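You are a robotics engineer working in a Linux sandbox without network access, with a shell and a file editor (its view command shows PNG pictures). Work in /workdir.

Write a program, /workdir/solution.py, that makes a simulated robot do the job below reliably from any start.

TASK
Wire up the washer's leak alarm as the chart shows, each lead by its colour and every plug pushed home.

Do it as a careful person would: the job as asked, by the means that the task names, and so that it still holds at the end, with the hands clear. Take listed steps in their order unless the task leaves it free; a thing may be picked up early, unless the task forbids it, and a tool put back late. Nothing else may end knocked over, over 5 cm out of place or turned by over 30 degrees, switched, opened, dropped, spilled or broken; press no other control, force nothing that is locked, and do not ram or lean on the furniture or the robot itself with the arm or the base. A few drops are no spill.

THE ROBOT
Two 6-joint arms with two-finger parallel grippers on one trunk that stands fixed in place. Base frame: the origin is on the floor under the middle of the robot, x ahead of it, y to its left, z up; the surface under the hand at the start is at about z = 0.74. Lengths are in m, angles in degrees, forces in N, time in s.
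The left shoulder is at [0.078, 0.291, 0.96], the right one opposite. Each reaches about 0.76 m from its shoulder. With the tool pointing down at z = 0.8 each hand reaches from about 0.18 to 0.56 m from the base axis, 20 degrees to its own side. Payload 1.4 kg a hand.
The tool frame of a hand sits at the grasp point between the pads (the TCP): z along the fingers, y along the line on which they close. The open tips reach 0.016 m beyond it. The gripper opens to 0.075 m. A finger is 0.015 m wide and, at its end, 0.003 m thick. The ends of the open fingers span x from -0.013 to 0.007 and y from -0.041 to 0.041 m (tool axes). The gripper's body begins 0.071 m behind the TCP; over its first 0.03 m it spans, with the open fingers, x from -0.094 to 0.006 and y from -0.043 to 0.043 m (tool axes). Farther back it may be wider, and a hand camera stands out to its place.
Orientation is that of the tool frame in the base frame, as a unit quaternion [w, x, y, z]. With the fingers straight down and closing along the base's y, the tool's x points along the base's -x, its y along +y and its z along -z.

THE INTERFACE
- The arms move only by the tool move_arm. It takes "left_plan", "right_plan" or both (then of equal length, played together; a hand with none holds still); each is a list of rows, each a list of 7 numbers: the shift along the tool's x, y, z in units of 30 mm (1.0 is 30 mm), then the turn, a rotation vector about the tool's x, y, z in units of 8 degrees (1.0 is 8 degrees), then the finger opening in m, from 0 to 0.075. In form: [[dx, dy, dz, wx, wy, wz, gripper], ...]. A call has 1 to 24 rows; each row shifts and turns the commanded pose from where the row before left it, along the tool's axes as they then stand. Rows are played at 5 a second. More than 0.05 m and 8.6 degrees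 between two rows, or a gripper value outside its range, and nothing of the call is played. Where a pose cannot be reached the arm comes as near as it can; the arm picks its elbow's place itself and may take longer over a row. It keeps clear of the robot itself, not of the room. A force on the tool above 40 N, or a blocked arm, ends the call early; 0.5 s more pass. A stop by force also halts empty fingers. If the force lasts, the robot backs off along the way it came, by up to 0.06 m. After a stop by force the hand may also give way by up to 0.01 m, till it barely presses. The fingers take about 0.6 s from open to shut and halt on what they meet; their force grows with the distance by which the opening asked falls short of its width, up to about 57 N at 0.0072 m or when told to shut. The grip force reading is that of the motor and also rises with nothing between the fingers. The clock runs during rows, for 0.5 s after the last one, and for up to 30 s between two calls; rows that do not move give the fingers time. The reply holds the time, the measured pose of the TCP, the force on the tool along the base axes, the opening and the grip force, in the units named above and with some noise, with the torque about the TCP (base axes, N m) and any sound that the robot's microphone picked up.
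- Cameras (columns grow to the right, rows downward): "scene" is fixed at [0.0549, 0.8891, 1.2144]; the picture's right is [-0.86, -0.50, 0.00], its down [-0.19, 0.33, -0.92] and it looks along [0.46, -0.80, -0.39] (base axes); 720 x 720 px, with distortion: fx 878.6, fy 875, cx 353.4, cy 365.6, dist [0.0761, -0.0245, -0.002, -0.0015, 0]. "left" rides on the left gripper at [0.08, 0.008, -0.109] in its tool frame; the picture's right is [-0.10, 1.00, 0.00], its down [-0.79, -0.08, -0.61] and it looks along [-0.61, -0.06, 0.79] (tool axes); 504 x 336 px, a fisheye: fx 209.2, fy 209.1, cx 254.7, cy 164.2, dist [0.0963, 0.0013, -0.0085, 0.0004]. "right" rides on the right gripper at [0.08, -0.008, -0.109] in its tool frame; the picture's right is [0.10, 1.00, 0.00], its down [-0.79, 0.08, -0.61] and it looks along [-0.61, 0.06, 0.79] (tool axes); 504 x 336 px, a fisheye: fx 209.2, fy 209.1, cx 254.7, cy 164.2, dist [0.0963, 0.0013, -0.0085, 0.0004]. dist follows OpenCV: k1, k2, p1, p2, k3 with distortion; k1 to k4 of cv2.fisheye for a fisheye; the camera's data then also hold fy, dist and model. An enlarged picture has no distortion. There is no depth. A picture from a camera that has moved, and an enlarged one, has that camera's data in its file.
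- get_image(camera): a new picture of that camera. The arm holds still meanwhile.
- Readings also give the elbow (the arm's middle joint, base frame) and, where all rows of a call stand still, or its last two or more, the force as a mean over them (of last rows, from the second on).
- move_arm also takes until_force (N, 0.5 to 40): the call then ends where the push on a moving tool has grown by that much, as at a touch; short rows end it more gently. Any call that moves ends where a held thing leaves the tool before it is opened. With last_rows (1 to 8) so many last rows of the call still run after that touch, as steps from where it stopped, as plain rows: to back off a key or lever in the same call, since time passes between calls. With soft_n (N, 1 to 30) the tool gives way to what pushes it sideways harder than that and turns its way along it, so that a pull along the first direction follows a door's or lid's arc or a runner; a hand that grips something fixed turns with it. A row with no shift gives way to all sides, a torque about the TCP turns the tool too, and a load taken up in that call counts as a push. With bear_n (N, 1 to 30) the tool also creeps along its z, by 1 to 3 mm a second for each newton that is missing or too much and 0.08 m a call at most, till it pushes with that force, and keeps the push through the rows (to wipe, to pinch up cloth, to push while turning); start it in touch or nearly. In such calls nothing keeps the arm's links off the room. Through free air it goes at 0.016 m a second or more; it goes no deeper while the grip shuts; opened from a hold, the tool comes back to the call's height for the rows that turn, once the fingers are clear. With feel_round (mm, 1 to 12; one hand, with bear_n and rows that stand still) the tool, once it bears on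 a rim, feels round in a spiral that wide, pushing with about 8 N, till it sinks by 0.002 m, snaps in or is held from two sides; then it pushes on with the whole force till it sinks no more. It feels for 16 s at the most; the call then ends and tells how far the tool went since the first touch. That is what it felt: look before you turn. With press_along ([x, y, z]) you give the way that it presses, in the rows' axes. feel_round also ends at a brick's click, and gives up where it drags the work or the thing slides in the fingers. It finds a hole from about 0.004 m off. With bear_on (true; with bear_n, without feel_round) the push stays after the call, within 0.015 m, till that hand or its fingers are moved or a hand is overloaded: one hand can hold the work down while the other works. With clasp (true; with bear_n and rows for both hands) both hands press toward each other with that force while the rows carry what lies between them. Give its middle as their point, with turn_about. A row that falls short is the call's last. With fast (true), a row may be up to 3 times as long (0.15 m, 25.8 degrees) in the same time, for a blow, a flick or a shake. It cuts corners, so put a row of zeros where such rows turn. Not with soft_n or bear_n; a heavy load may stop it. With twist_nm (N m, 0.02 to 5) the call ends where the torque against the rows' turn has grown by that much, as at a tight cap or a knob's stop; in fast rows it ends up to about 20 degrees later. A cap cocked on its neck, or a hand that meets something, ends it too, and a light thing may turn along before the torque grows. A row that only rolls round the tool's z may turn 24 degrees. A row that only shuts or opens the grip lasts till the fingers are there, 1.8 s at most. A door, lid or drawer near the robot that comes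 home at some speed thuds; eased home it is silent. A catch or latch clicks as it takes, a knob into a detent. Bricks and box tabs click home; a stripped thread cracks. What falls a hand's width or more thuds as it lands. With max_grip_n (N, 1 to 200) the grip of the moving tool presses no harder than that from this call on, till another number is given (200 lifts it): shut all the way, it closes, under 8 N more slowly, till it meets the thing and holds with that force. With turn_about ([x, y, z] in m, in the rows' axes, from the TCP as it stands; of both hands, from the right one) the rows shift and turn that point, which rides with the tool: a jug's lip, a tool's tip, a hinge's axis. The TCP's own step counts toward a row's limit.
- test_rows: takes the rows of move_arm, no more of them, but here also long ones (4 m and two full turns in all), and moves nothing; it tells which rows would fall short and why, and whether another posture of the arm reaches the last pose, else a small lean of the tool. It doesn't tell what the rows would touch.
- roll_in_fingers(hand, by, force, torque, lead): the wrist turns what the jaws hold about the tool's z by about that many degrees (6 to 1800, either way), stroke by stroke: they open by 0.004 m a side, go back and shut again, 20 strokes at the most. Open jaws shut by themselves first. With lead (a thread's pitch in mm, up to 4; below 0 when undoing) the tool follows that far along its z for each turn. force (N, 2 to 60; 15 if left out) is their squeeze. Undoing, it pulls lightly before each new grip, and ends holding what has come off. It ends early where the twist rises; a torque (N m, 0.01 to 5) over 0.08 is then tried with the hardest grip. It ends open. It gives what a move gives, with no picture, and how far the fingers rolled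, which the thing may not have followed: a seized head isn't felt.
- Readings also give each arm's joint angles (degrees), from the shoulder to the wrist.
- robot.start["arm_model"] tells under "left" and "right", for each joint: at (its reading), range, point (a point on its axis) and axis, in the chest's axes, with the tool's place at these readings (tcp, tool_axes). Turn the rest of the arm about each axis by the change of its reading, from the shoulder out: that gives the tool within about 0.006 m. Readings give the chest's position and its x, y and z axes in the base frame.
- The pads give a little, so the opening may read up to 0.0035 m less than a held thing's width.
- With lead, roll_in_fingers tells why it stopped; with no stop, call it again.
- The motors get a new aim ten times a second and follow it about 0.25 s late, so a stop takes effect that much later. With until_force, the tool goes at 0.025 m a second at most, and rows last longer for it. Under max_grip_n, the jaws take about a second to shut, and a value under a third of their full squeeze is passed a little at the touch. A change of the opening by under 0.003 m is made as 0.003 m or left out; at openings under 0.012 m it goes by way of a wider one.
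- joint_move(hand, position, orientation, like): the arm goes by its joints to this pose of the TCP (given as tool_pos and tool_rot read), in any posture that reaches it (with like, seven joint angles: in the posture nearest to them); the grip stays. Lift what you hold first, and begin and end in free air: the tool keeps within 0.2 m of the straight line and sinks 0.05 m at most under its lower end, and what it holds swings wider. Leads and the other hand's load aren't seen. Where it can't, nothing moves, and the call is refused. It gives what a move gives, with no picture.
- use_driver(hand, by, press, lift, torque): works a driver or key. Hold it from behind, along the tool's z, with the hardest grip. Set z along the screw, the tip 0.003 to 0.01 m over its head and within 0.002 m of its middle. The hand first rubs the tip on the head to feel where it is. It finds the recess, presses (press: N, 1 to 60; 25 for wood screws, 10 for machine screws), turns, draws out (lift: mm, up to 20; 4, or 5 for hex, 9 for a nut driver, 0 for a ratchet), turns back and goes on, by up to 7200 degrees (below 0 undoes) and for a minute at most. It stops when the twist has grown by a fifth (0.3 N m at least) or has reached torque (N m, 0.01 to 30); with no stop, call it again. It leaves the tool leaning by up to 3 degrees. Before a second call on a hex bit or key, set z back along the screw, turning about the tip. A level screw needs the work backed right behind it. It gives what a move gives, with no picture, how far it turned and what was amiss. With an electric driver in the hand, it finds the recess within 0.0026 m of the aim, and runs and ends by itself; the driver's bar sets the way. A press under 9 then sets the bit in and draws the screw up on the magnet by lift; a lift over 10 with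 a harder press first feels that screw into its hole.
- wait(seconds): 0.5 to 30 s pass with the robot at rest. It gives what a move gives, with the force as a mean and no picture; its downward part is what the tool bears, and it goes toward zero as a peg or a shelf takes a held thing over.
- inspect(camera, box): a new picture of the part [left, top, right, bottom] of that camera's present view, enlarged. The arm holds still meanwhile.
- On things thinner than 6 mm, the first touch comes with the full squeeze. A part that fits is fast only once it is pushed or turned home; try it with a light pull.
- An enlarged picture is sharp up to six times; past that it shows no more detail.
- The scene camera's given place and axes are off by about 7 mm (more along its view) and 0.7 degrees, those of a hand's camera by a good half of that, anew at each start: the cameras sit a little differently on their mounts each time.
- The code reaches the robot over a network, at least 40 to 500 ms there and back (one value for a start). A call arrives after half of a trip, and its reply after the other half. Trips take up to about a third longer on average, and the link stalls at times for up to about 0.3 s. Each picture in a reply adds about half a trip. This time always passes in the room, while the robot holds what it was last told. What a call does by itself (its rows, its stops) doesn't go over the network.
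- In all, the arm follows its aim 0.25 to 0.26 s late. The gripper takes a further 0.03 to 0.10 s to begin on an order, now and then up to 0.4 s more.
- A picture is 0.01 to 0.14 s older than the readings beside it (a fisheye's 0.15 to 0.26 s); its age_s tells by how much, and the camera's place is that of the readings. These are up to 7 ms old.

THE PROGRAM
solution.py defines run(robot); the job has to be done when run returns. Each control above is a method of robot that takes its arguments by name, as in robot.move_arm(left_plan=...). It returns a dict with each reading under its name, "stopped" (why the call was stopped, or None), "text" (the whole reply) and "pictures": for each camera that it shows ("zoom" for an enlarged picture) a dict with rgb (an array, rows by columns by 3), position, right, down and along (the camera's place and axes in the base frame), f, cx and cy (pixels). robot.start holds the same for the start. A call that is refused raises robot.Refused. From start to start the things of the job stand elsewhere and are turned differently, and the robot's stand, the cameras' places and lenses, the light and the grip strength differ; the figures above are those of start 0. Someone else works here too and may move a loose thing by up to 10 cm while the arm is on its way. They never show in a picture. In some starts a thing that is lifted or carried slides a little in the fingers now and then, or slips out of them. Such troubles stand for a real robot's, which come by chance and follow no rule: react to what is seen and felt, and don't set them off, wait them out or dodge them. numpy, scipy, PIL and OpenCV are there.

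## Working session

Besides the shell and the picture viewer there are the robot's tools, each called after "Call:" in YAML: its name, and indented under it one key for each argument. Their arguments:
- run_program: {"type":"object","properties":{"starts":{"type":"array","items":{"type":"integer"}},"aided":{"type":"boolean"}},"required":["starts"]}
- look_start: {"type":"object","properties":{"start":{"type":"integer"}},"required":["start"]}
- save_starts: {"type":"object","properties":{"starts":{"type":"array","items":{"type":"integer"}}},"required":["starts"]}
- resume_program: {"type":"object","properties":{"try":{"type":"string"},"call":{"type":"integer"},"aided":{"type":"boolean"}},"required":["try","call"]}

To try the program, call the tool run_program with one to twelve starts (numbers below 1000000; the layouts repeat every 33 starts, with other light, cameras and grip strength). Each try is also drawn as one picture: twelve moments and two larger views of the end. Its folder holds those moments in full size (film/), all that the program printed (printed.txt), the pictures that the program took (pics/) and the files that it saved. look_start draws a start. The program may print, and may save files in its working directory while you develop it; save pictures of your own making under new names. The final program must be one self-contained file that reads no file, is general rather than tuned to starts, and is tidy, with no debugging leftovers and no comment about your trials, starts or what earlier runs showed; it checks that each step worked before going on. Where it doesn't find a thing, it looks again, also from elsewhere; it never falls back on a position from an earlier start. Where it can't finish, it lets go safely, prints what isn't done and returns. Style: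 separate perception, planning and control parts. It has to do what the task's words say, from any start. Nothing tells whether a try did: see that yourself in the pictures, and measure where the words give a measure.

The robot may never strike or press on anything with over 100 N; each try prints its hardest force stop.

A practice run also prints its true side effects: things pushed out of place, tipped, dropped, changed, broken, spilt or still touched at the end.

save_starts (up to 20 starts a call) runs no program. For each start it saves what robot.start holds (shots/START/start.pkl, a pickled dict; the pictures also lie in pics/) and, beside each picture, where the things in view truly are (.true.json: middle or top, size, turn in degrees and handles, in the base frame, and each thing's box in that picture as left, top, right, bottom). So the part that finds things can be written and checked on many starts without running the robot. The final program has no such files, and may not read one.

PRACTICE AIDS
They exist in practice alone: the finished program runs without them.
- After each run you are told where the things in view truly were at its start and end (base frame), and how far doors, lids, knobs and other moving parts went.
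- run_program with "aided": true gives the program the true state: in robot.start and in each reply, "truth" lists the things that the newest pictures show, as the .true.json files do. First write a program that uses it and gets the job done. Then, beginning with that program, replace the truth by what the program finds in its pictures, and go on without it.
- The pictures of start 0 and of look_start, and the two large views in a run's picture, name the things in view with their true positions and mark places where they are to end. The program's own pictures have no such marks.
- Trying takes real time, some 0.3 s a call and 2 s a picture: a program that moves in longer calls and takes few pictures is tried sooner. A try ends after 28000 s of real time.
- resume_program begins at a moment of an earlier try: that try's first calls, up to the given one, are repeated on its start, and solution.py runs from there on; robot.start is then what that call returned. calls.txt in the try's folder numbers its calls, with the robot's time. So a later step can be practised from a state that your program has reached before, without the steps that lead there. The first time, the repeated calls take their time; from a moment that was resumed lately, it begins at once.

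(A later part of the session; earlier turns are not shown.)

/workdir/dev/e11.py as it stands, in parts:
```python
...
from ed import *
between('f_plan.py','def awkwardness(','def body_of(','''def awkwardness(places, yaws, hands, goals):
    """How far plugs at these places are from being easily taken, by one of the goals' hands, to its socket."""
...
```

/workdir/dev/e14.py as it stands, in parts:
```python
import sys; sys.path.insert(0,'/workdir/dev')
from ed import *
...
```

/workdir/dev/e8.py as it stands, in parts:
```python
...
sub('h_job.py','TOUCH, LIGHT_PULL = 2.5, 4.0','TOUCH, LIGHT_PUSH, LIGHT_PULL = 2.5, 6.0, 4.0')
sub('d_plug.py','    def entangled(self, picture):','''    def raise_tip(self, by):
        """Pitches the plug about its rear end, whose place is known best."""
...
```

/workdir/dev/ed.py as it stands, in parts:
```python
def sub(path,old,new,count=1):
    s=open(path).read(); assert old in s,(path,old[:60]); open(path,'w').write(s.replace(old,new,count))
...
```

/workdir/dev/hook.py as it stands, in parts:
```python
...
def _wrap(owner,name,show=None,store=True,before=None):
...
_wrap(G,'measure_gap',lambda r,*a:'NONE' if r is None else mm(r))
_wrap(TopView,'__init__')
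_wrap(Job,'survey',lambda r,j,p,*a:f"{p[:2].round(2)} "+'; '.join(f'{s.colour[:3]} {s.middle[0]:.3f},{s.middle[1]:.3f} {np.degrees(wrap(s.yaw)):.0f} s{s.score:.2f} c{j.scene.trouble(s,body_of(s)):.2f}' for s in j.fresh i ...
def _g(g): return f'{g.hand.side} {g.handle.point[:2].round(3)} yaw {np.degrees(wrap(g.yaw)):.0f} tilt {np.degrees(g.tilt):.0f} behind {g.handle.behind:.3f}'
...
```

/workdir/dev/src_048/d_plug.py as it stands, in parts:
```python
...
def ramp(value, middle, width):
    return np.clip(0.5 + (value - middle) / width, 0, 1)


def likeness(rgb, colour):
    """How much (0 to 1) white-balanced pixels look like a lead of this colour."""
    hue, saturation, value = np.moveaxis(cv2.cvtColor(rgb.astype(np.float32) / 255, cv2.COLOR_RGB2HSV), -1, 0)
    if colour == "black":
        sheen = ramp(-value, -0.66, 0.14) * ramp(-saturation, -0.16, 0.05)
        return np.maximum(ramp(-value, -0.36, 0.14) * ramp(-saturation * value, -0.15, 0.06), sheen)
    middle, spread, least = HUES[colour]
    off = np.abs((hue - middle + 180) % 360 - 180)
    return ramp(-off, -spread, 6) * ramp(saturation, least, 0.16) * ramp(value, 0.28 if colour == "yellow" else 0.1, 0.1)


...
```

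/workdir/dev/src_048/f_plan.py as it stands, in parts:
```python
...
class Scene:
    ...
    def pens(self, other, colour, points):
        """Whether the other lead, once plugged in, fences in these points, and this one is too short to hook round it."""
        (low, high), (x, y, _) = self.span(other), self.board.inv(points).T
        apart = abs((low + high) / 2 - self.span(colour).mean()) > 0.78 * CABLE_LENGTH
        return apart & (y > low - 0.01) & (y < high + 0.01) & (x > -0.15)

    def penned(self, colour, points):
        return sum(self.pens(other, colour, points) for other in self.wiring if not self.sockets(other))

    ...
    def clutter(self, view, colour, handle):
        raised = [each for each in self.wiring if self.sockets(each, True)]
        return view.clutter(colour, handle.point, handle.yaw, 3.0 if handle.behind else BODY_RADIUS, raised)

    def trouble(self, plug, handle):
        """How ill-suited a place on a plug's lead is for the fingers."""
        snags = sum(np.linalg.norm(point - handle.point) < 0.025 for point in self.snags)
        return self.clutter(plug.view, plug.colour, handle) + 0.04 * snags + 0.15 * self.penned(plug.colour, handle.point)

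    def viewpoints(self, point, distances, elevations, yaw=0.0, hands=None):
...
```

```bash
cd /workdir; cat > dev/e15.py <<'E'
import sys; sys.path.insert(0,'/workdir/dev')
from ed import *
sub('d_plug.py','''    return ramp(-off, -spread, 6) * ramp(saturation, least, 0.16) * ramp(value, 0.28 if colour == "yellow" else 0.1, 0.1)
''','''    darkest = 0.28 if colour == "yellow" else 0.1
    return ramp(-off, -spread, 6) * ramp(saturation, least, 0.16) * ramp(value, darkest, 0.1)
''')
sub('f_plan.py','"""Whether the other lead, once plugged in, fences in these points, and this one is too short to hook round it."""','"""Whether the other lead, once plugged in, fences in these points and this one is too short to go round it."""')
sub('f_plan.py','''        return self.clutter(plug.view, plug.colour, handle) + 0.04 * snags + 0.15 * self.penned(plug.colour, handle.point)
''','''        penned = self.penned(plug.colour, handle.point)
        return self.clutter(plug.view, plug.colour, handle) + 0.04 * snags + 0.15 * penned
''')
sub('../dev/hook.py',"_wrap(TopView,'__init__')","_wrap(TopView,'__init__')\n_wrap(G,'plug_near',lambda r,*a:'NONE' if r is None else None)")
E
(cd src && python ../dev/e15.py); awk 'length>120{print FILENAME": "FNR": "length}' src/*.py; dev/build.sh dev/hook.py; cp -r src dev/src_049
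```

```text
2368 solution.py
```

Call:
run_program:
  starts: [28,64,65,34,35,39,33,40,41,42]

```text
start 28: the program ran to its end; ended at 908 s after 704 calls; force stops 0; side effects: none; picture: runs/049_start28/film.png
truly, at the start (base frame, m): blue lead middle [0.314, 0.137, 0.743]; blue plug middle [0.421, 0.193, 0.747], turned -85.0 degrees; blue plug middle [0.43, 0.101, 0.747], turned -85.0 degrees; red lead middle [0.487, 0.466, 0.743]; red plug middle [0.603, 0.431, 0.747], turned -129.0 degrees; red plug middle [0.545, 0.36, 0.747], turned -129.0 degrees; yellow lead middle [0.304, -0.217, 0.743]; yellow plug middle [0.418, -0.177, 0.747], turned -93.0 degrees; yellow plug middle [0.413, -0.269, 0.747], turned -93.0 degrees; green lead middle [0.313, -0.063, 0.743]; green plug middle [0.384, 0.034, 0.747], turned -58.0 degrees; green plug middle [0.432, -0.044, 0.747], turned -58.0 degrees; black lead middle [0.565, -0.355, 0.747]; black plug middle [0.674, -0.29, 0.747], turned -96.0 degrees; black plug middle [0.665, -0.382, 0.747], turned -96.0 degrees
truly, at the end (base frame, m): blue lead middle [0.367, 0.159, 0.759]; blue plug middle [0.474, 0.232, 0.778], turned -90.0 degrees; blue plug middle [0.474, 0.086, 0.778], turned -90.0 degrees; red lead middle [0.364, 0.096, 0.759]; red plug middle [0.474, 0.15, 0.778], turned -90.0 degrees; red plug middle [0.474, 0.046, 0.778], turned -90.0 degrees; yellow lead middle [0.367, -0.062, 0.758]; yellow plug middle [0.474, 0.006, 0.778], turned -90.0 degrees; yellow plug middle [0.474, -0.137, 0.778], turned -90.0 degrees; green lead middle [0.384, -0.162, 0.762]; green plug middle [0.474, -0.034, 0.778], turned -89.0 degrees; green plug middle [0.474, -0.293, 0.778], turned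 -91.0 degrees; black lead middle [0.377, -0.135, 0.772]; black plug middle [0.472, -0.215, 0.778], turned 90.0 degrees; black plug middle [0.472, -0.074, 0.778], turned -90.0 degrees
pushes 20!, 20!, 16!, 20!, 16!, 20!, 13!, 20!, 13!, 20!, 13!, 20!, 13!, 20!, 13!, 20!, 13!, 20!, 13!, 20!, home 10 | shift black | fingers did not get a clean hold | shift black | shift black | All leads are plugged in as the chart shows.

start 64: the program ran to its end; ended at 1020 s after 798 calls; force stops 0; side effects: none; picture: runs/049_start64/film.png
truly, at the start (base frame, m): blue lead middle [0.27, 0.028, 0.743]; blue plug middle [0.373, 0.093, 0.747], turned -79.0 degrees; blue plug middle [0.387, 0.002, 0.748], turned -80.0 degrees; red lead middle [0.612, 0.415, 0.743]; red plug middle [0.718, 0.474, 0.747], turned -84.0 degrees; red plug middle [0.728, 0.382, 0.747], turned -84.0 degrees; yellow lead middle [0.274, -0.066, 0.742]; yellow plug middle [0.39, -0.062, 0.747], turned -111.0 degrees; yellow plug middle [0.367, -0.147, 0.747], turned -110.0 degrees; green lead middle [0.366, 0.031, 0.747]; green plug middle [0.481, 0.079, 0.747], turned -96.0 degrees; green plug middle [0.47, -0.013, 0.747], turned -97.0 degrees; black lead middle [0.592, -0.425, 0.743]; black plug middle [0.655, -0.325, 0.747], turned -55.0 degrees; black plug middle [0.708, -0.4, 0.747], turned -55.0 degrees
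truly, at the end (base frame, m): blue lead middle [0.417, 0.21, 0.758]; blue plug middle [0.524, 0.282, 0.778], turned -90.0 degrees; blue plug middle [0.524, 0.136, 0.778], turned -90.0 degrees; red lead middle [0.418, 0.158, 0.775]; red plug middle [0.524, 0.096, 0.778], turned -90.0 degrees; red plug middle [0.524, 0.2, 0.778], turned 91.0 degrees; yellow lead middle [0.417, -0.016, 0.758]; yellow plug middle [0.524, 0.056, 0.778], turned -90.0 degrees; yellow plug middle [0.524, -0.087, 0.778], turned -90.0 degrees; green lead middle [0.434, -0.114, 0.76]; green plug middle [0.524, 0.016, 0.778], turned -90.0 degrees; green plug middle [0.524, -0.243, 0.778], turned -91.0 degrees; black lead middle [0.433, -0.096, 0.766]; black plug middle [0.522, -0.165, 0.778], turned -91.0 degrees; black plug middle [0.522, -0.024, 0.778], turned -89.0 degrees
pushes 16!, 20!, 16!, 20!, 16!, 20!, 13!, 20!, 13!, 20!, 13!, 20!, 16!, 20!, 13!, 20!, 16!, 20!, 16!, 20!, home 10 | shift blue | shift green | shift red | shift red | black plug is no longer properly held | fingers did not get a clean hold | shift black | All leads are plugged in as the chart shows.

start 65: the program ran to its end; ended at 816 s after 627 calls; force stops 0; side effects: none; picture: runs/049_start65/film.png
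truly, at the start (base frame, m): blue lead middle [0.267, 0.13, 0.742]; blue plug middle [0.361, 0.213, 0.747], turned -65.0 degrees; blue plug middle [0.376, 0.142, 0.747], turned -59.0 degrees; red lead middle [0.627, 0.449, 0.747]; red plug middle [0.74, 0.441, 0.747], turned -108.0 degrees; red plug middle [0.711, 0.353, 0.747], turned -108.0 degrees; yellow lead middle [0.327, -0.04, 0.743]; yellow plug middle [0.436, 0.012, 0.747], turned -87.0 degrees; yellow plug middle [0.44, -0.08, 0.747], turned -87.0 degrees; green lead middle [0.351, 0.145, 0.744]; green plug middle [0.465, 0.177, 0.747], turned -94.0 degrees; green plug middle [0.46, 0.087, 0.747], turned -99.0 degrees; black lead middle [0.559, -0.32, 0.743]; black plug middle [0.627, -0.222, 0.747], turned -57.0 degrees; black plug middle [0.676, -0.3, 0.747], turned -57.0 degrees
truly, at the end (base frame, m): blue lead middle [0.417, 0.31, 0.758]; blue plug middle [0.524, 0.382, 0.778], turned -90.0 degrees; blue plug middle [0.524, 0.236, 0.778], turned -90.0 degrees; red lead middle [0.418, 0.244, 0.778]; red plug middle [0.524, 0.196, 0.778], turned -90.0 degrees; red plug middle [0.524, 0.3, 0.778], turned 90.0 degrees; yellow lead middle [0.417, 0.084, 0.758]; yellow plug middle [0.524, 0.156, 0.778], turned -90.0 degrees; yellow plug middle [0.524, 0.013, 0.778], turned -90.0 degrees; green lead middle [0.434, -0.013, 0.761]; green plug middle [0.524, 0.116, 0.778], turned -90.0 degrees; green plug middle [0.524, -0.143, 0.778], turned -91.0 degrees; black lead middle [0.436, 0.019, 0.766]; black plug middle [0.522, -0.065, 0.778], turned -91.0 degrees; black plug middle [0.522, 0.076, 0.778], turned -90.0 degrees
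pushes 13!, 20!, 13!, 20!, 20!, 20!, 16!, 20!, 13!, 20!, 13!, 20!, 13!, 20!, 16!, 20!, 13!, 20!, 13!, 20!, home 10 | shift red | shift black | All leads are plugged in as the chart shows.

start 34: the program ran to its end; ended at 914 s after 622 calls; force stops 0; side effects: none; picture: runs/049_start34/film.png
truly, at the start (base frame, m): blue lead middle [0.256, 0.118, 0.743]; blue plug middle [0.347, 0.198, 0.747], turned -72.0 degrees; blue plug middle [0.377, 0.11, 0.747], turned -72.0 degrees; red lead middle [0.333, 0.414, 0.743]; red plug middle [0.431, 0.485, 0.747], turned -77.0 degrees; red plug middle [0.452, 0.395, 0.747], turned -77.0 degrees; yellow lead middle [0.264, -0.163, 0.743]; yellow plug middle [0.354, -0.083, 0.747], turned -71.0 degrees; yellow plug middle [0.385, -0.17, 0.747], turned -71.0 degrees; green lead middle [0.299, -0.014, 0.743]; green plug middle [0.397, 0.057, 0.747], turned -77.0 degrees; green plug middle [0.418, -0.033, 0.747], turned -77.0 degrees; black lead middle [0.592, -0.279, 0.747]; black plug middle [0.703, -0.215, 0.747], turned -106.0 degrees; black plug middle [0.679, -0.304, 0.747], turned -106.0 degrees
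truly, at the end (base frame, m): blue lead middle [0.367, 0.209, 0.759]; blue plug middle [0.474, 0.282, 0.778], turned -90.0 degrees; blue plug middle [0.474, 0.136, 0.778], turned -90.0 degrees; red lead middle [0.364, 0.146, 0.759]; red plug middle [0.474, 0.2, 0.778], turned -90.0 degrees; red plug middle [0.474, 0.096, 0.778], turned -90.0 degrees; yellow lead middle [0.367, -0.017, 0.758]; yellow plug middle [0.474, 0.056, 0.778], turned -90.0 degrees; yellow plug middle [0.474, -0.087, 0.778], turned -90.0 degrees; green lead middle [0.385, -0.11, 0.76]; green plug middle [0.474, 0.016, 0.778], turned -90.0 degrees; green plug middle [0.474, -0.243, 0.778], turned -91.0 degrees; black lead middle [0.383, -0.078, 0.782]; black plug middle [0.471, -0.165, 0.779], turned 88.0 degrees; black plug middle [0.472, -0.024, 0.778], turned -90.0 degrees
pushes 13!, 20!, 20!, 20!, 16!, 20!, 16!, 20!, 16!, 20!, 13!, 20!, 16!, 20!, 16!, 20!, 16!, 20!, 13!, 20!, home 10 | shift green | shift black | Trying again: no room for the fingers at the  | shift black | black lead is not where it was seen | shift black | Trying again: a place is out of the right arm | shift black | right arm did not get where it was sent | shift black | shift black | All leads are plugged in as the chart shows.

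start 35: the program ran to its end; ended at 692 s after 519 calls; force stops 0; side effects: none; picture: runs/049_start35/film.png
truly, at the start (base frame, m): blue lead middle [0.359, 0.264, 0.743]; blue plug middle [0.473, 0.305, 0.747], turned -93.0 degrees; blue plug middle [0.469, 0.213, 0.747], turned -93.0 degrees; red lead middle [0.498, 0.446, 0.743]; red plug middle [0.565, 0.546, 0.747], turned -56.0 degrees; red plug middle [0.616, 0.47, 0.747], turned -56.0 degrees; yellow lead middle [0.301, -0.067, 0.743]; yellow plug middle [0.418, -0.037, 0.747], turned -98.0 degrees; yellow plug middle [0.406, -0.128, 0.747], turned -98.0 degrees; green lead middle [0.349, 0.103, 0.743]; green plug middle [0.458, 0.154, 0.747], turned -87.0 degrees; green plug middle [0.463, 0.063, 0.747], turned -87.0 degrees; black lead middle [0.393, -0.4, 0.743]; black plug middle [0.464, -0.304, 0.747], turned -59.0 degrees; black plug middle [0.511, -0.383, 0.747], turned -59.0 degrees
truly, at the end (base frame, m): blue lead middle [0.417, 0.259, 0.759]; blue plug middle [0.524, 0.332, 0.778], turned -90.0 degrees; blue plug middle [0.524, 0.186, 0.778], turned -90.0 degrees; red lead middle [0.414, 0.197, 0.759]; red plug middle [0.524, 0.25, 0.778], turned -90.0 degrees; red plug middle [0.524, 0.146, 0.778], turned -90.0 degrees; yellow lead middle [0.417, 0.034, 0.758]; yellow plug middle [0.524, 0.106, 0.778], turned -90.0 degrees; yellow plug middle [0.524, -0.037, 0.778], turned -90.0 degrees; green lead middle [0.434, -0.062, 0.761]; green plug middle [0.524, 0.066, 0.778], turned -90.0 degrees; green plug middle [0.524, -0.193, 0.778], turned -90.0 degrees; black lead middle [0.418, -0.051, 0.77]; black plug middle [0.522, -0.115, 0.778], turned 90.0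 degrees; black plug middle [0.522, 0.026, 0.778], turned -90.0 degrees
pushes 13!, 20!, 13!, 20!, 16!, 20!, 13!, 20!, 16!, 20!, 13!, 20!, 13!, 20!, 13!, 20!, 13!, 20!, 16!, 20!, home 10 | All leads are plugged in as the chart shows.

start 39: the program ran to its end; ended at 934 s after 577 calls; force stops 0; side effects: none; picture: runs/049_start39/film.png
truly, at the start (base frame, m): blue lead middle [0.309, 0.155, 0.743]; blue plug middle [0.416, 0.212, 0.747], turned -84.0 degrees; blue plug middle [0.425, 0.121, 0.747], turned -84.0 degrees; red lead middle [0.506, 0.478, 0.743]; red plug middle [0.626, 0.483, 0.747], turned -110.0 degrees; red plug middle [0.595, 0.396, 0.747], turned -110.0 degrees; yellow lead middle [0.242, -0.04, 0.744]; yellow plug middle [0.347, 0.018, 0.747], turned -84.0 degrees; yellow plug middle [0.359, -0.074, 0.747], turned -84.0 degrees; green lead middle [0.312, 0.018, 0.743]; green plug middle [0.419, 0.075, 0.747], turned -85.0 degrees; green plug middle [0.428, -0.017, 0.747], turned -85.0 degrees; black lead middle [0.539, -0.333, 0.743]; black plug middle [0.659, -0.316, 0.747], turned -108.0 degrees; black plug middle [0.631, -0.403, 0.747], turned -108.0 degrees
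truly, at the end (base frame, m): blue lead middle [0.367, 0.209, 0.759]; blue plug middle [0.474, 0.282, 0.778], turned -90.0 degrees; blue plug middle [0.474, 0.136, 0.778], turned -90.0 degrees; red lead middle [0.364, 0.147, 0.759]; red plug middle [0.474, 0.2, 0.778], turned -90.0 degrees; red plug middle [0.474, 0.096, 0.778], turned -90.0 degrees; yellow lead middle [0.367, -0.016, 0.758]; yellow plug middle [0.474, 0.056, 0.778], turned -90.0 degrees; yellow plug middle [0.474, -0.087, 0.778], turned -90.0 degrees; green lead middle [0.383, -0.114, 0.762]; green plug middle [0.474, 0.016, 0.778], turned -89.0 degrees; green plug middle [0.474, -0.243, 0.778], turned -91.0 degrees; black lead middle [0.385, -0.086, 0.764]; black plug middle [0.472, -0.165, 0.777], turned -90.0 degrees; black plug middle [0.472, -0.024, 0.778], turned -89.0 degrees
pushes 13!, 20!, 13!, 20!, 13!, 20!, 16!, 20!, 13!, 20!, 20!, 20!, 20!, 20!, 13!, 20!, 16!, 20!, 16!, 20!, home 10 | shift black | All leads are plugged in as the chart shows.

start 33: the program ran to its end; ended at 1888 s after 1299 calls; force stops 1, the hardest at 42 N; side effects: none; picture: runs/049_start33/film.png
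truly, at the start (base frame, m): blue lead middle [0.24, 0.174, 0.743]; blue plug middle [0.358, 0.201, 0.747], turned -99.0 degrees; blue plug middle [0.343, 0.111, 0.747], turned -99.0 degrees; red lead middle [0.402, 0.45, 0.743]; red plug middle [0.523, 0.459, 0.747], turned -108.0 degrees; red plug middle [0.494, 0.372, 0.747], turned -108.0 degrees; yellow lead middle [0.26, -0.032, 0.744]; yellow plug middle [0.369, 0.02, 0.747], turned -83.0 degrees; yellow plug middle [0.374, -0.065, 0.747], turned -85.0 degrees; green lead middle [0.307, 0.041, 0.743]; green plug middle [0.433, 0.065, 0.747], turned -103.0 degrees; green plug middle [0.398, -0.027, 0.747], turned -96.0 degrees; black lead middle [0.562, -0.363, 0.743]; black plug middle [0.661, -0.297, 0.747], turned -79.0 degrees; black plug middle [0.678, -0.388, 0.747], turned -79.0 degrees
truly, at the end (base frame, m): blue lead middle [0.385, 0.212, 0.761]; blue plug middle [0.474, 0.136, 0.778], turned -90.0 degrees; blue plug middle [0.474, 0.282, 0.778], turned -90.0 degrees; red lead middle [0.367, 0.154, 0.773]; red plug middle [0.474, 0.096, 0.778], turned -90.0 degrees; red plug middle [0.474, 0.2, 0.778], turned 90.0 degrees; yellow lead middle [0.367, -0.015, 0.758]; yellow plug middle [0.474, 0.056, 0.778], turned -90.0 degrees; yellow plug middle [0.474, -0.087, 0.778], turned -90.0 degrees; green lead middle [0.386, -0.105, 0.765]; green plug middle [0.474, 0.016, 0.778], turned 90.0 degrees; green plug middle [0.466, -0.241, 0.777], turned -86.0 degrees; black lead middle [0.393, -0.144, 0.768]; black plug middle [0.471, -0.024, 0.778], turned -89.0 degrees; black plug middle [0.472, -0.165, 0.778], turned -90.0 degrees
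pushes 13!, 20!, 13!, 20!, 13!, 20!, 13!, 20!, 16!, 20!, 16!, 20!, 20!, 20!, 20!, 20!, 20!, 20!, home 9 | shift black | green plug came out of the sensor socket | shift red | green plug did not go into the sensor socket | shift green | right arm did not get where it was sent | shift green | right arm did not get where it was sent | shift green | green lead is not where it was seen | shift green | green lead is not where it was seen | shift green | right arm did not get where it was sent | shift green

start 40: the program ran to its end; ended at 1048 s after 633 calls; force stops 0; side effects: none; picture: runs/049_start40/film.png
truly, at the start (base frame, m): blue lead middle [0.324, 0.25, 0.743]; blue plug middle [0.437, 0.292, 0.747], turned -92.0 degrees; blue plug middle [0.434, 0.2, 0.747], turned -92.0 degrees; red lead middle [0.607, 0.447, 0.747]; red plug middle [0.708, 0.466, 0.747], turned -86.0 degrees; red plug middle [0.714, 0.375, 0.747], turned -86.0 degrees; yellow lead middle [0.29, -0.064, 0.743]; yellow plug middle [0.385, 0.01, 0.747], turned -74.0 degrees; yellow plug middle [0.41, -0.078, 0.747], turned -74.0 degrees; green lead middle [0.356, 0.074, 0.743]; green plug middle [0.461, 0.135, 0.747], turned -82.0 degrees; green plug middle [0.473, 0.044, 0.747], turned -82.0 degrees; black lead middle [0.586, -0.295, 0.743]; black plug middle [0.682, -0.224, 0.747], turned -76.0 degrees; black plug middle [0.703, -0.314, 0.747], turned -76.0 degrees
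truly, at the end (base frame, m): blue lead middle [0.417, 0.309, 0.758]; blue plug middle [0.524, 0.382, 0.778], turned -90.0 degrees; blue plug middle [0.524, 0.236, 0.778], turned -90.0 degrees; red lead middle [0.428, 0.224, 0.774]; red plug middle [0.524, 0.196, 0.778], turned -90.0 degrees; red plug middle [0.524, 0.3, 0.778], turned 90.0 degrees; yellow lead middle [0.417, 0.086, 0.758]; yellow plug middle [0.524, 0.156, 0.778], turned -90.0 degrees; yellow plug middle [0.524, 0.013, 0.778], turned -90.0 degrees; green lead middle [0.437, -0.014, 0.757]; green plug middle [0.524, 0.116, 0.778], turned -90.0 degrees; green plug middle [0.524, -0.143, 0.778], turned -90.0 degrees; black lead middle [0.462, 0.052, 0.772]; black plug middle [0.522, 0.076, 0.778], turned -90.0 degrees; black plug middle [0.522, -0.065, 0.778], turned -91.0 degrees
pushes 13!, 20!, 16!, 20!, 16!, 20!, 13!, 20!, 16!, 20!, 13!, 20!, 16!, 20!, 13!, 20!, 13!, 20!, 16!, 20!, home 10 | shift green | shift red | fingers did not get a clean hold | shift red | Trying again: no room for the fingers at the  | shift black | shift black | fingers did not get a clean hold | shift black | shift red | All leads are plugged in as the chart shows.

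start 41: the program ran to its end; ended at 904 s after 623 calls; force stops 0; side effects: none; picture: runs/049_start41/film.png
truly, at the start (base frame, m): blue lead middle [0.277, 0.155, 0.743]; blue plug middle [0.369, 0.233, 0.747], turned -72.0 degrees; blue plug middle [0.398, 0.147, 0.747], turned -72.0 degrees; red lead middle [0.587, 0.464, 0.743]; red plug middle [0.676, 0.521, 0.747], turned -66.0 degrees; red plug middle [0.714, 0.437, 0.747], turned -66.0 degrees; yellow lead middle [0.342, 0.097, 0.747]; yellow plug middle [0.467, 0.115, 0.747], turned -110.0 degrees; yellow plug middle [0.434, 0.028, 0.747], turned -110.0 degrees; green lead middle [0.373, 0.12, 0.743]; green plug middle [0.485, 0.164, 0.747], turned -91.0 degrees; green plug middle [0.484, 0.072, 0.747], turned -91.0 degrees; black lead middle [0.385, -0.254, 0.743]; black plug middle [0.481, -0.185, 0.747], turned -77.0 degrees; black plug middle [0.502, -0.274, 0.747], turned -77.0 degrees
truly, at the end (base frame, m): blue lead middle [0.417, 0.31, 0.759]; blue plug middle [0.524, 0.382, 0.778], turned -90.0 degrees; blue plug middle [0.524, 0.236, 0.778], turned -90.0 degrees; red lead middle [0.418, 0.271, 0.761]; red plug middle [0.524, 0.3, 0.778], turned -90.0 degrees; red plug middle [0.524, 0.196, 0.778], turned -90.0 degrees; yellow lead middle [0.426, 0.054, 0.764]; yellow plug middle [0.524, 0.156, 0.778], turned -90.0 degrees; yellow plug middle [0.524, 0.013, 0.778], turned -90.0 degrees; green lead middle [0.437, -0.004, 0.766]; green plug middle [0.524, 0.116, 0.778], turned -90.0 degrees; green plug middle [0.524, -0.143, 0.778], turned -90.0 degrees; black lead middle [0.434, 0.006, 0.758]; black plug middle [0.522, -0.065, 0.778], turned -91.0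 degrees; black plug middle [0.522, 0.076, 0.778], turned -89.0 degrees
pushes 13!, 20!, 13!, 20!, 13!, 20!, 13!, 20!, 16!, 20!, 16!, 20!, 13!, 20!, 16!, 20!, 13!, 20!, 13!, 20!, home 10 | shift black | shift yellow | shift blue | shift green | shift green | shift red | All leads are plugged in as the chart shows.

start 42: the program ran to its end; ended at 1106 s after 621 calls; force stops 0; side effects: none; picture: runs/049_start42/film.png
truly, at the start (base frame, m): blue lead middle [0.315, 0.247, 0.743]; blue plug middle [0.415, 0.317, 0.747], turned -77.0 degrees; blue plug middle [0.435, 0.227, 0.747], turned -77.0 degrees; red lead middle [0.394, 0.48, 0.743]; red plug middle [0.515, 0.485, 0.747], turned -110.0 degrees; red plug middle [0.483, 0.398, 0.747], turned -110.0 degrees; yellow lead middle [0.358, 0.076, 0.743]; yellow plug middle [0.469, 0.132, 0.747], turned -82.0 degrees; yellow plug middle [0.47, 0.04, 0.747], turned -86.0 degrees; green lead middle [0.364, 0.117, 0.744]; green plug middle [0.474, 0.167, 0.747], turned -87.0 degrees; green plug middle [0.478, 0.075, 0.747], turned -88.0 degrees; black lead middle [0.378, -0.314, 0.743]; black plug middle [0.472, -0.242, 0.747], turned -75.0 degrees; black plug middle [0.495, -0.331, 0.747], turned -75.0 degrees
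truly, at the end (base frame, m): blue lead middle [0.418, 0.304, 0.755]; blue plug middle [0.524, 0.382, 0.778], turned -90.0 degrees; blue plug middle [0.524, 0.236, 0.778], turned -90.0 degrees; red lead middle [0.414, 0.246, 0.76]; red plug middle [0.524, 0.3, 0.778], turned -90.0 degrees; red plug middle [0.524, 0.196, 0.778], turned -90.0 degrees; yellow lead middle [0.417, 0.08, 0.757]; yellow plug middle [0.524, 0.156, 0.778], turned -90.0 degrees; yellow plug middle [0.524, 0.013, 0.778], turned -90.0 degrees; green lead middle [0.434, -0.013, 0.761]; green plug middle [0.524, 0.116, 0.778], turned -90.0 degrees; green plug middle [0.524, -0.143, 0.778], turned -91.0 degrees; black lead middle [0.416, 0.007, 0.76]; black plug middle [0.522, 0.076, 0.778], turned -90.0 degrees; black plug middle [0.522, -0.065, 0.778], turned -90.0 degrees
pushes 13!, 20!, 20!, 20!, 13!, 20!, 16!, 20!, 13!, 20!, 13!, 20!, 16!, 20!, 13!, 20!, 13!, 20!, 16!, 20!, home 10 | shift green | shift yellow | All leads are plugged in as the chart shows.
```

```bash
cd /workdir; cat dev/brief.sh; grep -n "=====\|PRINT\|ROBOT" runs/049_start33/log.txt | cut -c1-210
```

```text
#!/bin/sh
# brief view of a run's log
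grep -E "${2:-=====|grip w|sight_seat|wiggle|PRINT|ROBOT|measure_gap|Error}" /workdir/runs/$1/log.txt | cut -c1-${3:-125} | sed -E 's/ +/ /g; s/sight_seat //'
10:[24 p11] connect ===== blue -> cold valve left [0.356 0.113] yaw -8 tilt 30 behind 0.000
42:[62 p24] connect ===== blue -> controller cold left [0.392 0.215] yaw -92 tilt 30 behind 0.000
89:[114 p43] connect ===== yellow -> siren right [ 0.389 -0.074] yaw 4 tilt 30 behind 0.000
133:[161 p61] connect ===== yellow -> controller siren left [0.391 0.029] yaw 24 tilt 30 behind 0.000
185:[224 p84] shift ===== black right [ 0.63  -0.309] yaw 11 tilt 30 behind 0.040 TO  [ 0.375 -0.217] yaw 11  plug [ 0.41 -0.21]
191:[242 p88] connect ===== black -> controller power right [ 0.414 -0.208] yaw 16 tilt 30 behind 0.000
243:[292 p109] connect ===== black -> battery right [ 0.446 -0.281] yaw -44 tilt 30 behind 0.000
286:[339 p127] connect ===== green -> sensor right [ 0.409 -0.029] yaw -4 tilt 30 behind 0.000
333:[386 p146] PRINT Trying again: the green plug came out of the sensor socket
335:[393 p147] connect ===== red -> controller hot left [0.527 0.453] yaw -20 tilt 30 behind 0.000
397:[454 p172] shift ===== red left [0.422 0.291] yaw 32 tilt 30 behind 0.050 TO [0.373 0.287] yaw 62  plug [0.4  0.33]
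402:[471 p175] connect ===== red -> hot valve left [0.397 0.328] yaw 68 tilt 30 behind 0.000
465:[536 p201] connect ===== green -> sensor right [ 0.438 -0.004] yaw 36 tilt 36 behind 0.000
662:[755 p280] PRINT Trying again: the green plug did not go into the sensor socket
667:[770 p284] connect ===== green -> controller sensor right [ 0.407 -0.227] yaw -76 tilt 30 behind 0.000
753:[868 p320] shift ===== green right [ 0.411 -0.198] yaw -48 tilt 15 behind 0.040 TO  [ 0.34  -0.013] yaw 12  plug [ 0.38 -0.01]
757:[879 p322] PRINT Trying again: the right arm did not get where it was sent
764:[894 p327] shift ===== green right [ 0.416 -0.197] yaw -52 tilt 15 behind 0.040 TO  [ 0.303 -0.15 ] yaw -22  plug [ 0.34 -0.17]
768:[905 p329] PRINT Trying again: the right arm did not get where it was sent
773:[918 p333] shift ===== green left [ 0.447 -0.194] yaw -49 tilt 37 behind 0.040 TO [ 0.319 -0.165] yaw -109  plug [ 0.32 -0.13]
774:[920 p334] PRINT Trying again: the green lead is not where it was seen
779:[930 p338] shift ===== green left [ 0.449 -0.196] yaw -53 tilt 37 behind 0.040 TO [ 0.318 -0.165] yaw -113  plug [ 0.32 -0.13]
780:[932 p339] PRINT Trying again: the green lead is not where it was seen
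787:[944 p344] shift ===== green right [ 0.421 -0.199] yaw -52 tilt 15 behind 0.040 TO  [ 0.3   -0.133] yaw 8  plug [ 0.34 -0.13]
792:[959 p347] PRINT Trying again: the right arm did not get where it was sent
799:[974 p352] shift ===== green left [ 0.388 -0.151] yaw -51 tilt 30 behind 0.100 TO [0.35 0.09] yaw -73  plug [ 0.38 -0.01]
803:[982 p354] PRINT Trying again: the fingers did not get a clean hold
810:[997 p359] shift ===== green left [ 0.37  -0.133] yaw -62 tilt 30 behind 0.120 TO [0.347 0.11 ] yaw -74  plug [ 0.38 -0.01]
814:[1009 p361] PRINT Trying again: the left arm did not get where it was sent
821:[1025 p366] shift ===== green left [ 0.362 -0.107] yaw -110 tilt 15 behind 0.150 TO [0.342 0.013] yaw -67  plug [ 0.4  -0.13]
827:[1040 p370] PRINT Trying again: the left arm did not get where it was sent
832:[1055 p374] shift ===== green left [ 0.445 -0.197] yaw -42 tilt 37 behind 0.040 TO [ 0.319 -0.165] yaw -102  plug [ 0.32 -0.13]
833:[1057 p375] PRINT Trying again: the green lead is not where it was seen
838:[1067 p379] shift ===== green left [ 0.446 -0.199] yaw -43 tilt 37 behind 0.040 TO [ 0.318 -0.165] yaw -103  plug [ 0.32 -0.13]
839:[1069 p380] PRINT Trying again: the green lead is not where it was seen
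846:[1081 p385] shift ===== green left [ 0.4   -0.174] yaw -55 tilt 37 behind 0.070 TO [0.365 0.163] yaw -79  plug [0.38 0.09]
850:[1093 p387] PRINT Trying again: the left arm did not get where it was sent
857:[1109 p392] shift ===== green right [ 0.416 -0.201] yaw -49 tilt 15 behind 0.040 TO  [ 0.302 -0.153] yaw -19  plug [ 0.34 -0.17]
862:[1121 p394] PRINT Trying again: the fingers did not get a clean hold
869:[1135 p399] shift ===== green left [ 0.374 -0.13 ] yaw -64 tilt 30 behind 0.120 TO [0.347 0.11 ] yaw -75  plug [ 0.38 -0.01]
873:[1145 p401] PRINT Trying again: the left arm did not get where it was sent
880:[1161 p406] shift ===== green left [ 0.361 -0.103] yaw -89 tilt 15 behind 0.150 TO [0.344 0.014] yaw -68  plug [ 0.4  -0.13]
888:[1183 p410] PRINT Trying again: the fingers did not get a clean hold
893:[1197 p414] connect ===== green -> sensor right [ 0.428 -0.178] yaw -32 tilt 30 behind 0.000
895:[1200 p415] PRINT Trying again: the green lead is not where it was seen
900:[1209 p419] shift ===== green right [ 0.396 -0.153] yaw -50 tilt 15 behind 0.040 TO  [ 0.389 -0.2  ] yaw -50  plug [ 0.42 -0.22]
908:[1233 p425] connect ===== green -> sensor right [ 0.474 -0.223] yaw -4 tilt 30 behind 0.000
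910:[1235 p426] PRINT Trying again: the green lead is not where it was seen
915:[1243 p430] connect ===== green -> sensor right [ 0.475 -0.242] yaw -4 tilt 30 behind 0.000
917:[1245 p431] PRINT Trying again: no room for the fingers at the green lead
922:[1253 p435] shift ===== green right [ 0.433 -0.224] yaw -51 tilt 15 behind 0.040 TO  [0.309 0.089] yaw 9  plug [0.34 0.11]
928:[1272 p439]   ROBOT move_arm stopped in row 11 (right hand): the force on the tool passed its limit at 42 N (the readin []
929:[1272 p439] PRINT Trying again: stopped in row 11 (right hand): the force on the tool passed its limit at 42 N (the readings are from after the stop)
934:[1286 p443] connect ===== green -> sensor right [ 0.475 -0.251] yaw 0 tilt 30 behind 0.000
936:[1288 p444] PRINT Trying again: the green lead is not where it was seen
941:[1296 p448] shift ===== green right [ 0.469 -0.239] yaw -12 tilt 30 behind 0.000 TO  [ 0.32  -0.206] yaw 48  plug [ 0.32 -0.21]
943:[1298 p449] PRINT Trying again: no room for the fingers at the green lead
944:[1299 p449] PRINT Not done: the green plug at sensor
```

View /workdir/runs/049_start33/film.png

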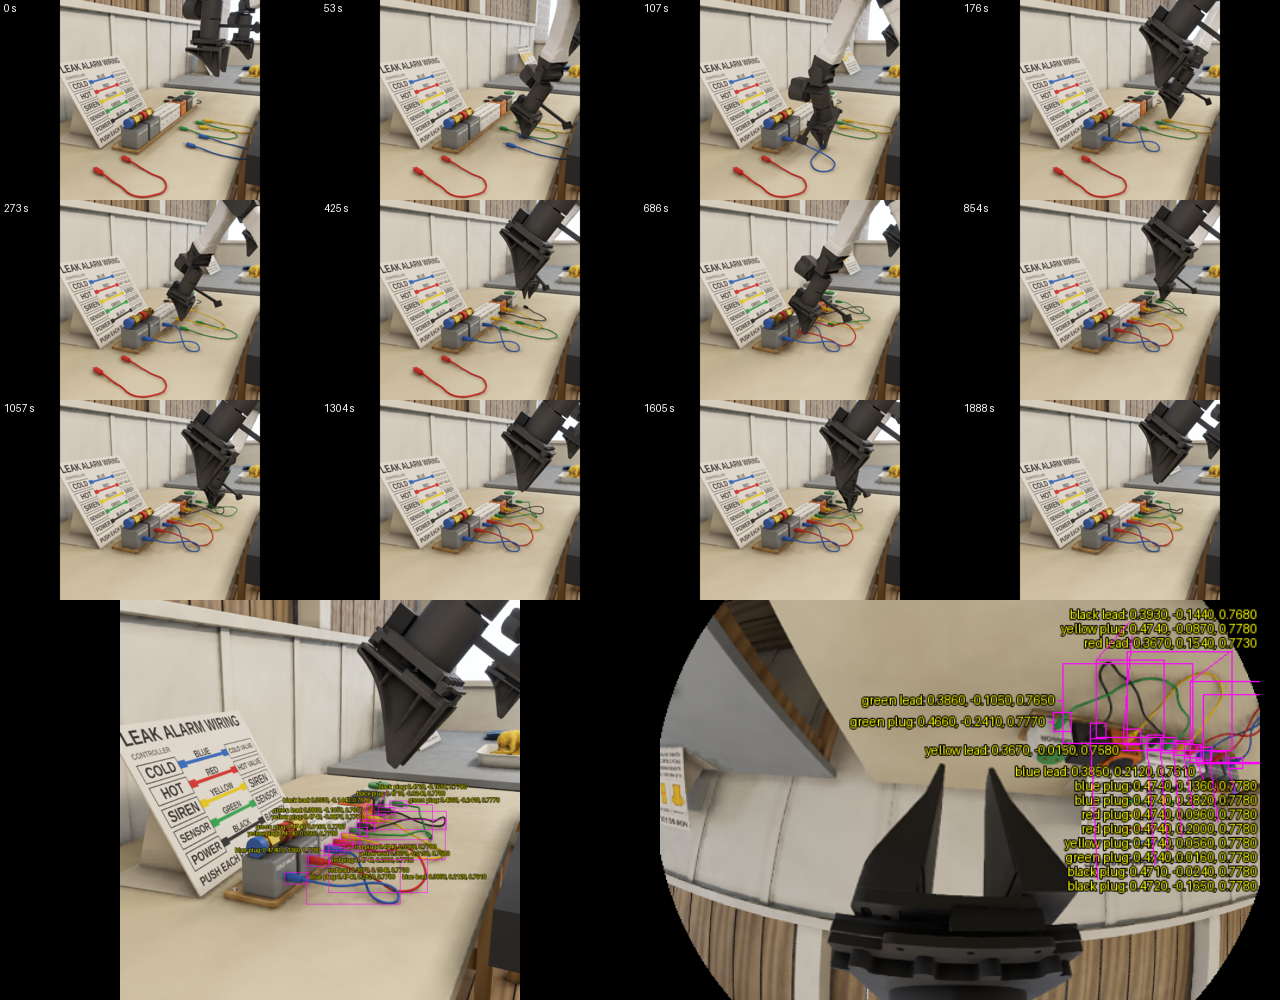

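```bash
cd /workdir; sed -n 286,334p runs/049_start33/log.txt | grep -v "locate_face" | cut -c1-170; echo; sed -n 465,530p runs/049_start33/log.txt | grep -v "locate_face\|fit_held" | cut -c1-150; echo ...;  sed -n 530,667p runs/049_start33/log.txt | grep "wiggle\|sight_seat" | cut -c1-120
```

```text
[339 p127] connect ===== green -> sensor right [ 0.409 -0.029] yaw -4 tilt 30 behind 0.000
[341 p128]   measure_plug [ 0.4199 -0.0297  0.747 ] [-5.9 -1.5 -0.1] d [ 5.7 -3.   0.1]
[342 p128]   settle [1.1 0.2 0.1] [-0.1 -0.1  0.1]
[343 p129]   measure_plug [ 0.4188 -0.0296  0.7472] [-6.6 -1.7  0. ] d [ 0.7 -1.5  0.3]
[345 p129]   touch -2:0.1/7.6 -6:-0.0/5.4 fwd -1.3
[346 p129]   grip w 12.3 z 20.2 F [-1.4, -2.2, 4.2]
[347 p130]   fit_held [-20.5  -0.   26.9] -28.4 from [-20.6   0.   27.1] -30.5 q 1.00 1.00 0.61 dtip [-0.1 -0.   0.7]
[347 p130]    hold [-19.4  -0.1  26.8] -30.5 moved [-1.2 -0.1 -0.3] setback 9.7 [-6.3 -0. ]
[353 p131]   fit_held [-20.3   0.   26.8] -26.4 from [-20.5  -0.   26.9] -28.4 q 0.94 0.00 0.63 dtip [-0.3  0.1  0.4]
[353 p131]    hold [-19.4  -0.1  26.8] -30.5 moved [0. 0. 0.] setback 9.7 [0.3 0.4]
[354 p132]   sight_seat front [-33.1   3.5   2.6] tip [3.5 2.6] yp [0.1 0.3]
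[357 p133]   fit_held [-20.4  -0.1  27.1] -28.4 from [-20.5  -0.   26.9] -28.4 q 0.94 0.25 0.52 dtip [-0.1 -0.  -0.2]
[357 p133]    hold [-19.4  -0.1  26.8] -30.5 moved [0. 0. 0.] setback 9.7 [0.8 0.8]
[358 p134]   sight_seat front [-15.6   1.6  -1. ] tip [ 1.8 -1.1] yp [0.6 0.7]
[358 p134]   draw_back -1.6 setback 11.3
[363 p134]   settle [0.7 1.5 0.6] [ 0.5 -0.3  0.3]
[364 p135]   fit_held [-20.4  -0.2  27. ] -27.7 from [-20.5  -0.   26.9] -28.4 q 0.81 0.25 0.56 dtip [-0.1 -0.2  0. ]
[364 p135]    hold [-20.4  -0.   28.3] -30.5 moved [0. 0. 0.] setback 11.3 [ 0.4 -0.2]
[365 p136]   sight_seat front [-17.2   1.3   0.9] tip [1.3 1. ] yp [ 0.1 -0.3]
[369 p136]   settle [0.3 1.1 0.4] [0.2 0.1 0.2]
[370 p137]   fit_held [-20.5  -0.3  27. ] -27.3 from [-20.5  -0.   26.9] -28.4 q 0.88 0.25 0.52 dtip [-0.1 -0.3  0.2]
[370 p137]    hold [-20.4  -0.   28.3] -30.5 moved [0. 0. 0.] setback 11.3 [0.5 0.2]
[371 p138]   sight_seat front [-17.2   1.5   0.8] tip [1.6 0.8] yp [ 0.2 -0. ]
[375 p138]   settle [-0.7  0.9 -0.7] [0.2 0.1 0.2]
[376 p139]   fit_held [-20.3  -0.1  27.1] -28.4 from [-20.5  -0.   26.9] -28.4 q 0.88 0.25 0.57 dtip [-0.1 -0.  -0.3]
[376 p139]    hold [-20.4  -0.   28.3] -30.5 moved [0. 0. 0.] setback 11.3 [0.5 0.3]
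[377 p140]   sight_seat front [-18.7   1.2  -1. ] tip [ 1.2 -1. ] yp [0.2 0.1]
[378 p140]   wiggle F 6.0 [] encgap 7.9 w 12.3
[379 p141]   fit_held [-20.1  -0.   27.3] -28.8 from [-20.5  -0.   26.9] -28.4 q 0.88 0.50 0.43 dtip [-0.2  0.  -0.6]
[379 p141]    hold [-20.    0.   28.5] -30.5 moved [-0.2  0.  -0.3] setback 11.2 [ 0.1 -0.3]
[380 p142]   sight_seat front [-8.   0.4 -0.5] tip [ 0.4 -0.4] yp [-0.3 -0.4]
[381 p142]   wiggle F 13 [] encgap 5.9 w 12.3
[382 p143]   fit_held [-15.5  -0.1  30.2] -26.5 from [-20.1  -0.   27.3] -28.8 q 0.62 1.00 0.41 dtip [-2.6 -0.1 -4.2]
[382 p143]    hold [-15.5  -0.1  31.4] -28.1 moved [-2.4 -0.1 -4.8] setback 8.7 [ 0.6 -2.2]
[383 p144]   sight_seat front [-8.6  0.3 -4.3] tip [ 0.4 -3.7] yp [ 0.3 -2.3]
[384 p144]   wiggle F 16 [] encgap 8.7 w 12.3
[385 p145]   fit_held [-14.4  -0.1  31.4] -29.0 from [-15.5  -0.1  30.2] -26.5 q 0.71 0.50 0.41 dtip [-0.6  0.  -2.2]
[385 p145]    hold [-14.3  -0.   32.5] -30.7 moved [-0.5  0.  -1.6] setback 8.2 [0.5 3.3]
[386 p146]   sight_seat front [-8.9  0.2 -6.6] tip [ 0.2 -7.4] yp [0.3 3.2]
[386 p146] PRINT Trying again: the green plug came out of the sensor socket
[393 p147]   survey [0.48 0.37] red 0.507,0.363 -20 s1.40 c0.00; red 0.527,0.453 -20 s1.40 c0.00

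[536 p201] connect ===== green -> sensor right [ 0.438 -0.004] yaw 36 tilt 36 behind 0.000
[539 p202]   measure_plug [0.4453 0.0044 0.7476] [36.8 -2.3 -0. ] d [0.1 2.8 0.7]
[541 p202]   settle [ 0.4 -0.7 -0.7] [-0.3  0.1 -0.1]
[542 p203]   measure_plug [0.4462 0.0043 0.7488] [36.6 -2.2 -0.1] d [-0.4  1.9  1.9]
[544 p203]   touch -2:-1.0/1.9 -6:-1.0/3.6 fwd -0.1
[545 p203]   grip w 12.1 z 19.4 F [-2.6, -2.5, 2.4]
[546 p204]    hold [-17.4  -0.   28.6] -36.1 moved [-2.5 -0.  -0.7] setback 8.5 [36.7 -0. ]
[551 p205]    hold [-17.4   0.1  28.7] -36.1 moved [-0.   0.1 -0.1] setback 8.5 [-0.3  2. ]
[552 p206]   sight_seat front [-42.2  -8.   -4.2] tip [-8.1 -4.7] yp [-0.6  2. ]
[555 p207]    hold [-17.4   0.1  28.6] -36.1 moved [-0.1  0.   0.1] setback 8.4 [-0.2  2. ]
[556 p208]   sight_seat front [-21.  -12.6  -3.4] tip [-12.7  -3.9] yp [-0.5  2. ]
[556 p208]   draw_back -7.0 setback 15.5
[561 p208]   settle [ 3.1 -6.3  2. ] [-1.6 -0.9 -1.1]
[562 p209]    hold [-22.    0.5  34.6] -36.1 moved [ 0.2 -0.   0.6] setback 15.7 [-0.7 -0.8]
[563 p210]   sight_seat front [-12.8  -9.1   4. ] tip [-9.4  4.2] yp [-1.4 -1. ]
[567 p210]   settle [ 4.3 -7.   3.1] [-2.2 -1.2 -1.5]
[568 p211]    hold [-22.    0.5  34.6] -36.1 moved [-0.1 -0.   0. ] setback 15.6 [-0.8 -1.1]
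[569 p212]   sight_seat front [-13.6  -8.8   4.3] tip [-9.2  4.5] yp [-1.5 -1.2]
[573 p212]   settle [ 4.  -7.7  3.3] [-1.9 -1.1 -1.6]
[574 p213]    hold [-21.9   0.5  34.5] -36.1 moved [-0. -0.  0.] setback 15.6 [-0.8 -0.9]
[575 p214]   sight_seat front [-13.5  -8.9   4. ] tip [-9.3  4.3] yp [-1.6 -1.1]
[576 p214]   wiggle F 6.0 [] encgap 7.4 w 12.3
[577 p215]    hold [-21.9   0.5  34.5] -36.1 moved [-0.1 -0.  -0.1] setback 15.5 [-0.5 -0.7]
[578 p216]   sight_seat front [-8.3 -5.7  7.2] tip [-6.   7.4] yp [-1.2 -0.8]
[583 p216]   settle [-5.2  7.1 -2.3] [1.5 1.3 0.9]
[584 p217]    hold [-21.9   0.5  34.4] -36.1 moved [-0.   0.   0.1] setback 15.5 [1.7 1.4]
[585 p218]   sight_seat front [-25.3  13.6  -3.9] tip [14.1 -4.2] yp [1.8 1.3]
[589 p218]   settle [-7.   9.9 -2.9] [3.  1.7 2.1]
[590 p219]    hold [-21.8   0.5  34.4] -36.1 moved [-0.1  0.  -0. ] setback 15.4 [2.1 1.7]
[591 p220]   sight_seat front [-25.9  12.9  -4. ] tip [13.5 -4.4] yp [2.3 1.7]
[595 p220]   settle [-7.7 10.3 -2.8] [2.5 1.9 2.2]
[596 p221]    hold [-21.8   0.5  34.3] -36.1 moved [-0.1  0.  -0. ] setback 15.4 [2.1 1.9]
[597 p222]   sight_seat front [-26.1  12.6  -3.8] tip [13.1 -4.2] yp [2.2 1.8]
[598 p222]   wiggle F 6.0 [] encgap 8.4 w 12.3
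[599 p223]    hold [-21.5   0.6  34.4] -36.1 moved [-0.1  0.  -0.2] setback 15.2 [ 1.5 -0.4]
[600 p224]   sight_seat front [-8.5 12.2  4.6] tip [12.6  4.8] yp [ 1.5 -0.5]
[605 p224]   settle [ 4.5 -4.3  3.1] [-0.6 -0.9 -0.6]
[606 p225]    hold [-21.5   0.5  34.3] -36.1 moved [-0.1 -0.   0.1] setback 15.2 [-0.6 -0.9]
[607 p226]   sight_seat front [-11.  -10.4   3.8] tip [-10.8   4. ] yp [-1.3 -0.9]
[611 p226]   settle [ 2.4 -6.1  3.5] [-1.7 -0.9 -1.2]
[612 p227]    hold [-21.5   0.5  34.3] -36.1 moved [-0.1 -0.   0. ] setback 15.1 [-0.4 -0.8]
...
[613 p228]   sight_seat front [-16.   -8.7   4.5] tip [-9.1  4.7] yp [-1.4 -0.9]
[619 p230]   sight_seat front [-14.   -9.7   2.8] tip [-10.1   3.1] yp [-1.8 -1.1]
[620 p230]   wiggle F 6.0 [] encgap 7.9 w 12.3
[622 p232]   sight_seat front [-8.3 -9.6  4.7] tip [-9.9  4.9] yp [-1.1 -0.7]
[629 p234]   sight_seat front [-26.7  -7.8  -9.9] tip [ -8.1 -10.4] yp [-1.   1.9]
[635 p236]   sight_seat front [-27.3  -7.3  -7.4] tip [-7.4 -7.8] yp [-0.6  1.8]
[641 p238]   sight_seat front [-27.4  -7.1  -6.4] tip [-7.3 -6.9] yp [-0.9  1.9]
[642 p238]   wiggle F 6.0 [] encgap 26.8 w 12.3
[644 p240]   sight_seat front [-26.9  -7.4  -9. ] tip [-7.6 -9.8] yp [-0.8  3.5]
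[651 p242]   sight_seat front [-27.4  -2.9   3.3] tip [-3.   2.8] yp [-0.3  2. ]
[657 p244]   sight_seat front [-27.1  -3.4   2.2] tip [-3.5  3.4] yp [-0.4 -4.9]
[663 p246]   sight_seat front [-26.9  -4.4   0.3] tip [-4.5 -0.1] yp [-0.4  2. ]
[664 p246]   wiggle F 6.0 [] encgap 26.6 w 12.5
[666 p248]   sight_seat front [-27.   -7.1 -12.9] tip [ -7.2 -13.8] yp [-0.7  3.7]
[673 p250]   sight_seat front [-26.9  -8.1  -5.2] tip [-8.4 -5.6] yp [-1.   1.7]
[679 p252]   sight_seat front [-26.8  -7.5  -3.1] tip [-7.8 -3.5] yp [-1.1  1.7]
[685 p254]   sight_seat front [-27.   -7.5  -3. ] tip [-7.7 -3.5] yp [-1.1  1.8]
[686 p254]   wiggle F 6.0 [] encgap 26.8 w 12.5
[688 p256]   sight_seat front [-26.9  -7.1  -2.4] tip [-7.3 -3.3] yp [-0.8  3.6]
[695 p258]   sight_seat front [-13.2   7.1   6.1] tip [7.3 6.4] yp [ 0.7 -1.3]
[701 p260]   sight_seat front [-13.6   6.2   5.8] tip [6.4 6. ] yp [ 0.7 -1.1]
[707 p262]   sight_seat front [-13.5   6.4   5.6] tip [6.7 5.8] yp [ 1. -1.]
[708 p262]   wiggle F 6.0 [] encgap 9.0 w 12.5
[710 p264]   sight_seat front [-9.7  4.7  6.5] tip [5.  6.7] yp [ 1.4 -0.6]
[717 p266]   sight_seat front [-11.4  -2.    6.7] tip [-2.1  7. ] yp [-0.3 -1.5]
[723 p268]   sight_seat front [-10.9  -3.2   6.9] tip [-3.3  7.3] yp [-0.5 -1.7]
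[729 p270]   sight_seat front [-10.3  -4.8   6.8] tip [-4.9  7.2] yp [-0.7 -1.9]
[730 p270]   wiggle F 6.0 [] encgap 8.2 w 12.5
[732 p272]   sight_seat front [-8.9 -5.9  4.1] tip [-6.   4.3] yp [-0.6 -0.7]
[739 p274]   sight_seat front [-28.4  -6.   -3.1] tip [-6.1 -3.6] yp [-0.4  2.4]
[745 p276]   sight_seat front [-28.2  -5.2  -2.4] tip [-5.3 -3. ] yp [-0.4  2.5]
[751 p278]   sight_seat front [-28.3  -5.3  -1.5] tip [-5.3 -2.1] yp [-0.3  2.3]
[752 p278]   wiggle F 6.0 [] encgap 27.8 w 12.5
[754 p280]   sight_seat front [-27.5  -8.3 -10.4] tip [ -8.4 -11.4] yp [-0.4  4.3]
```

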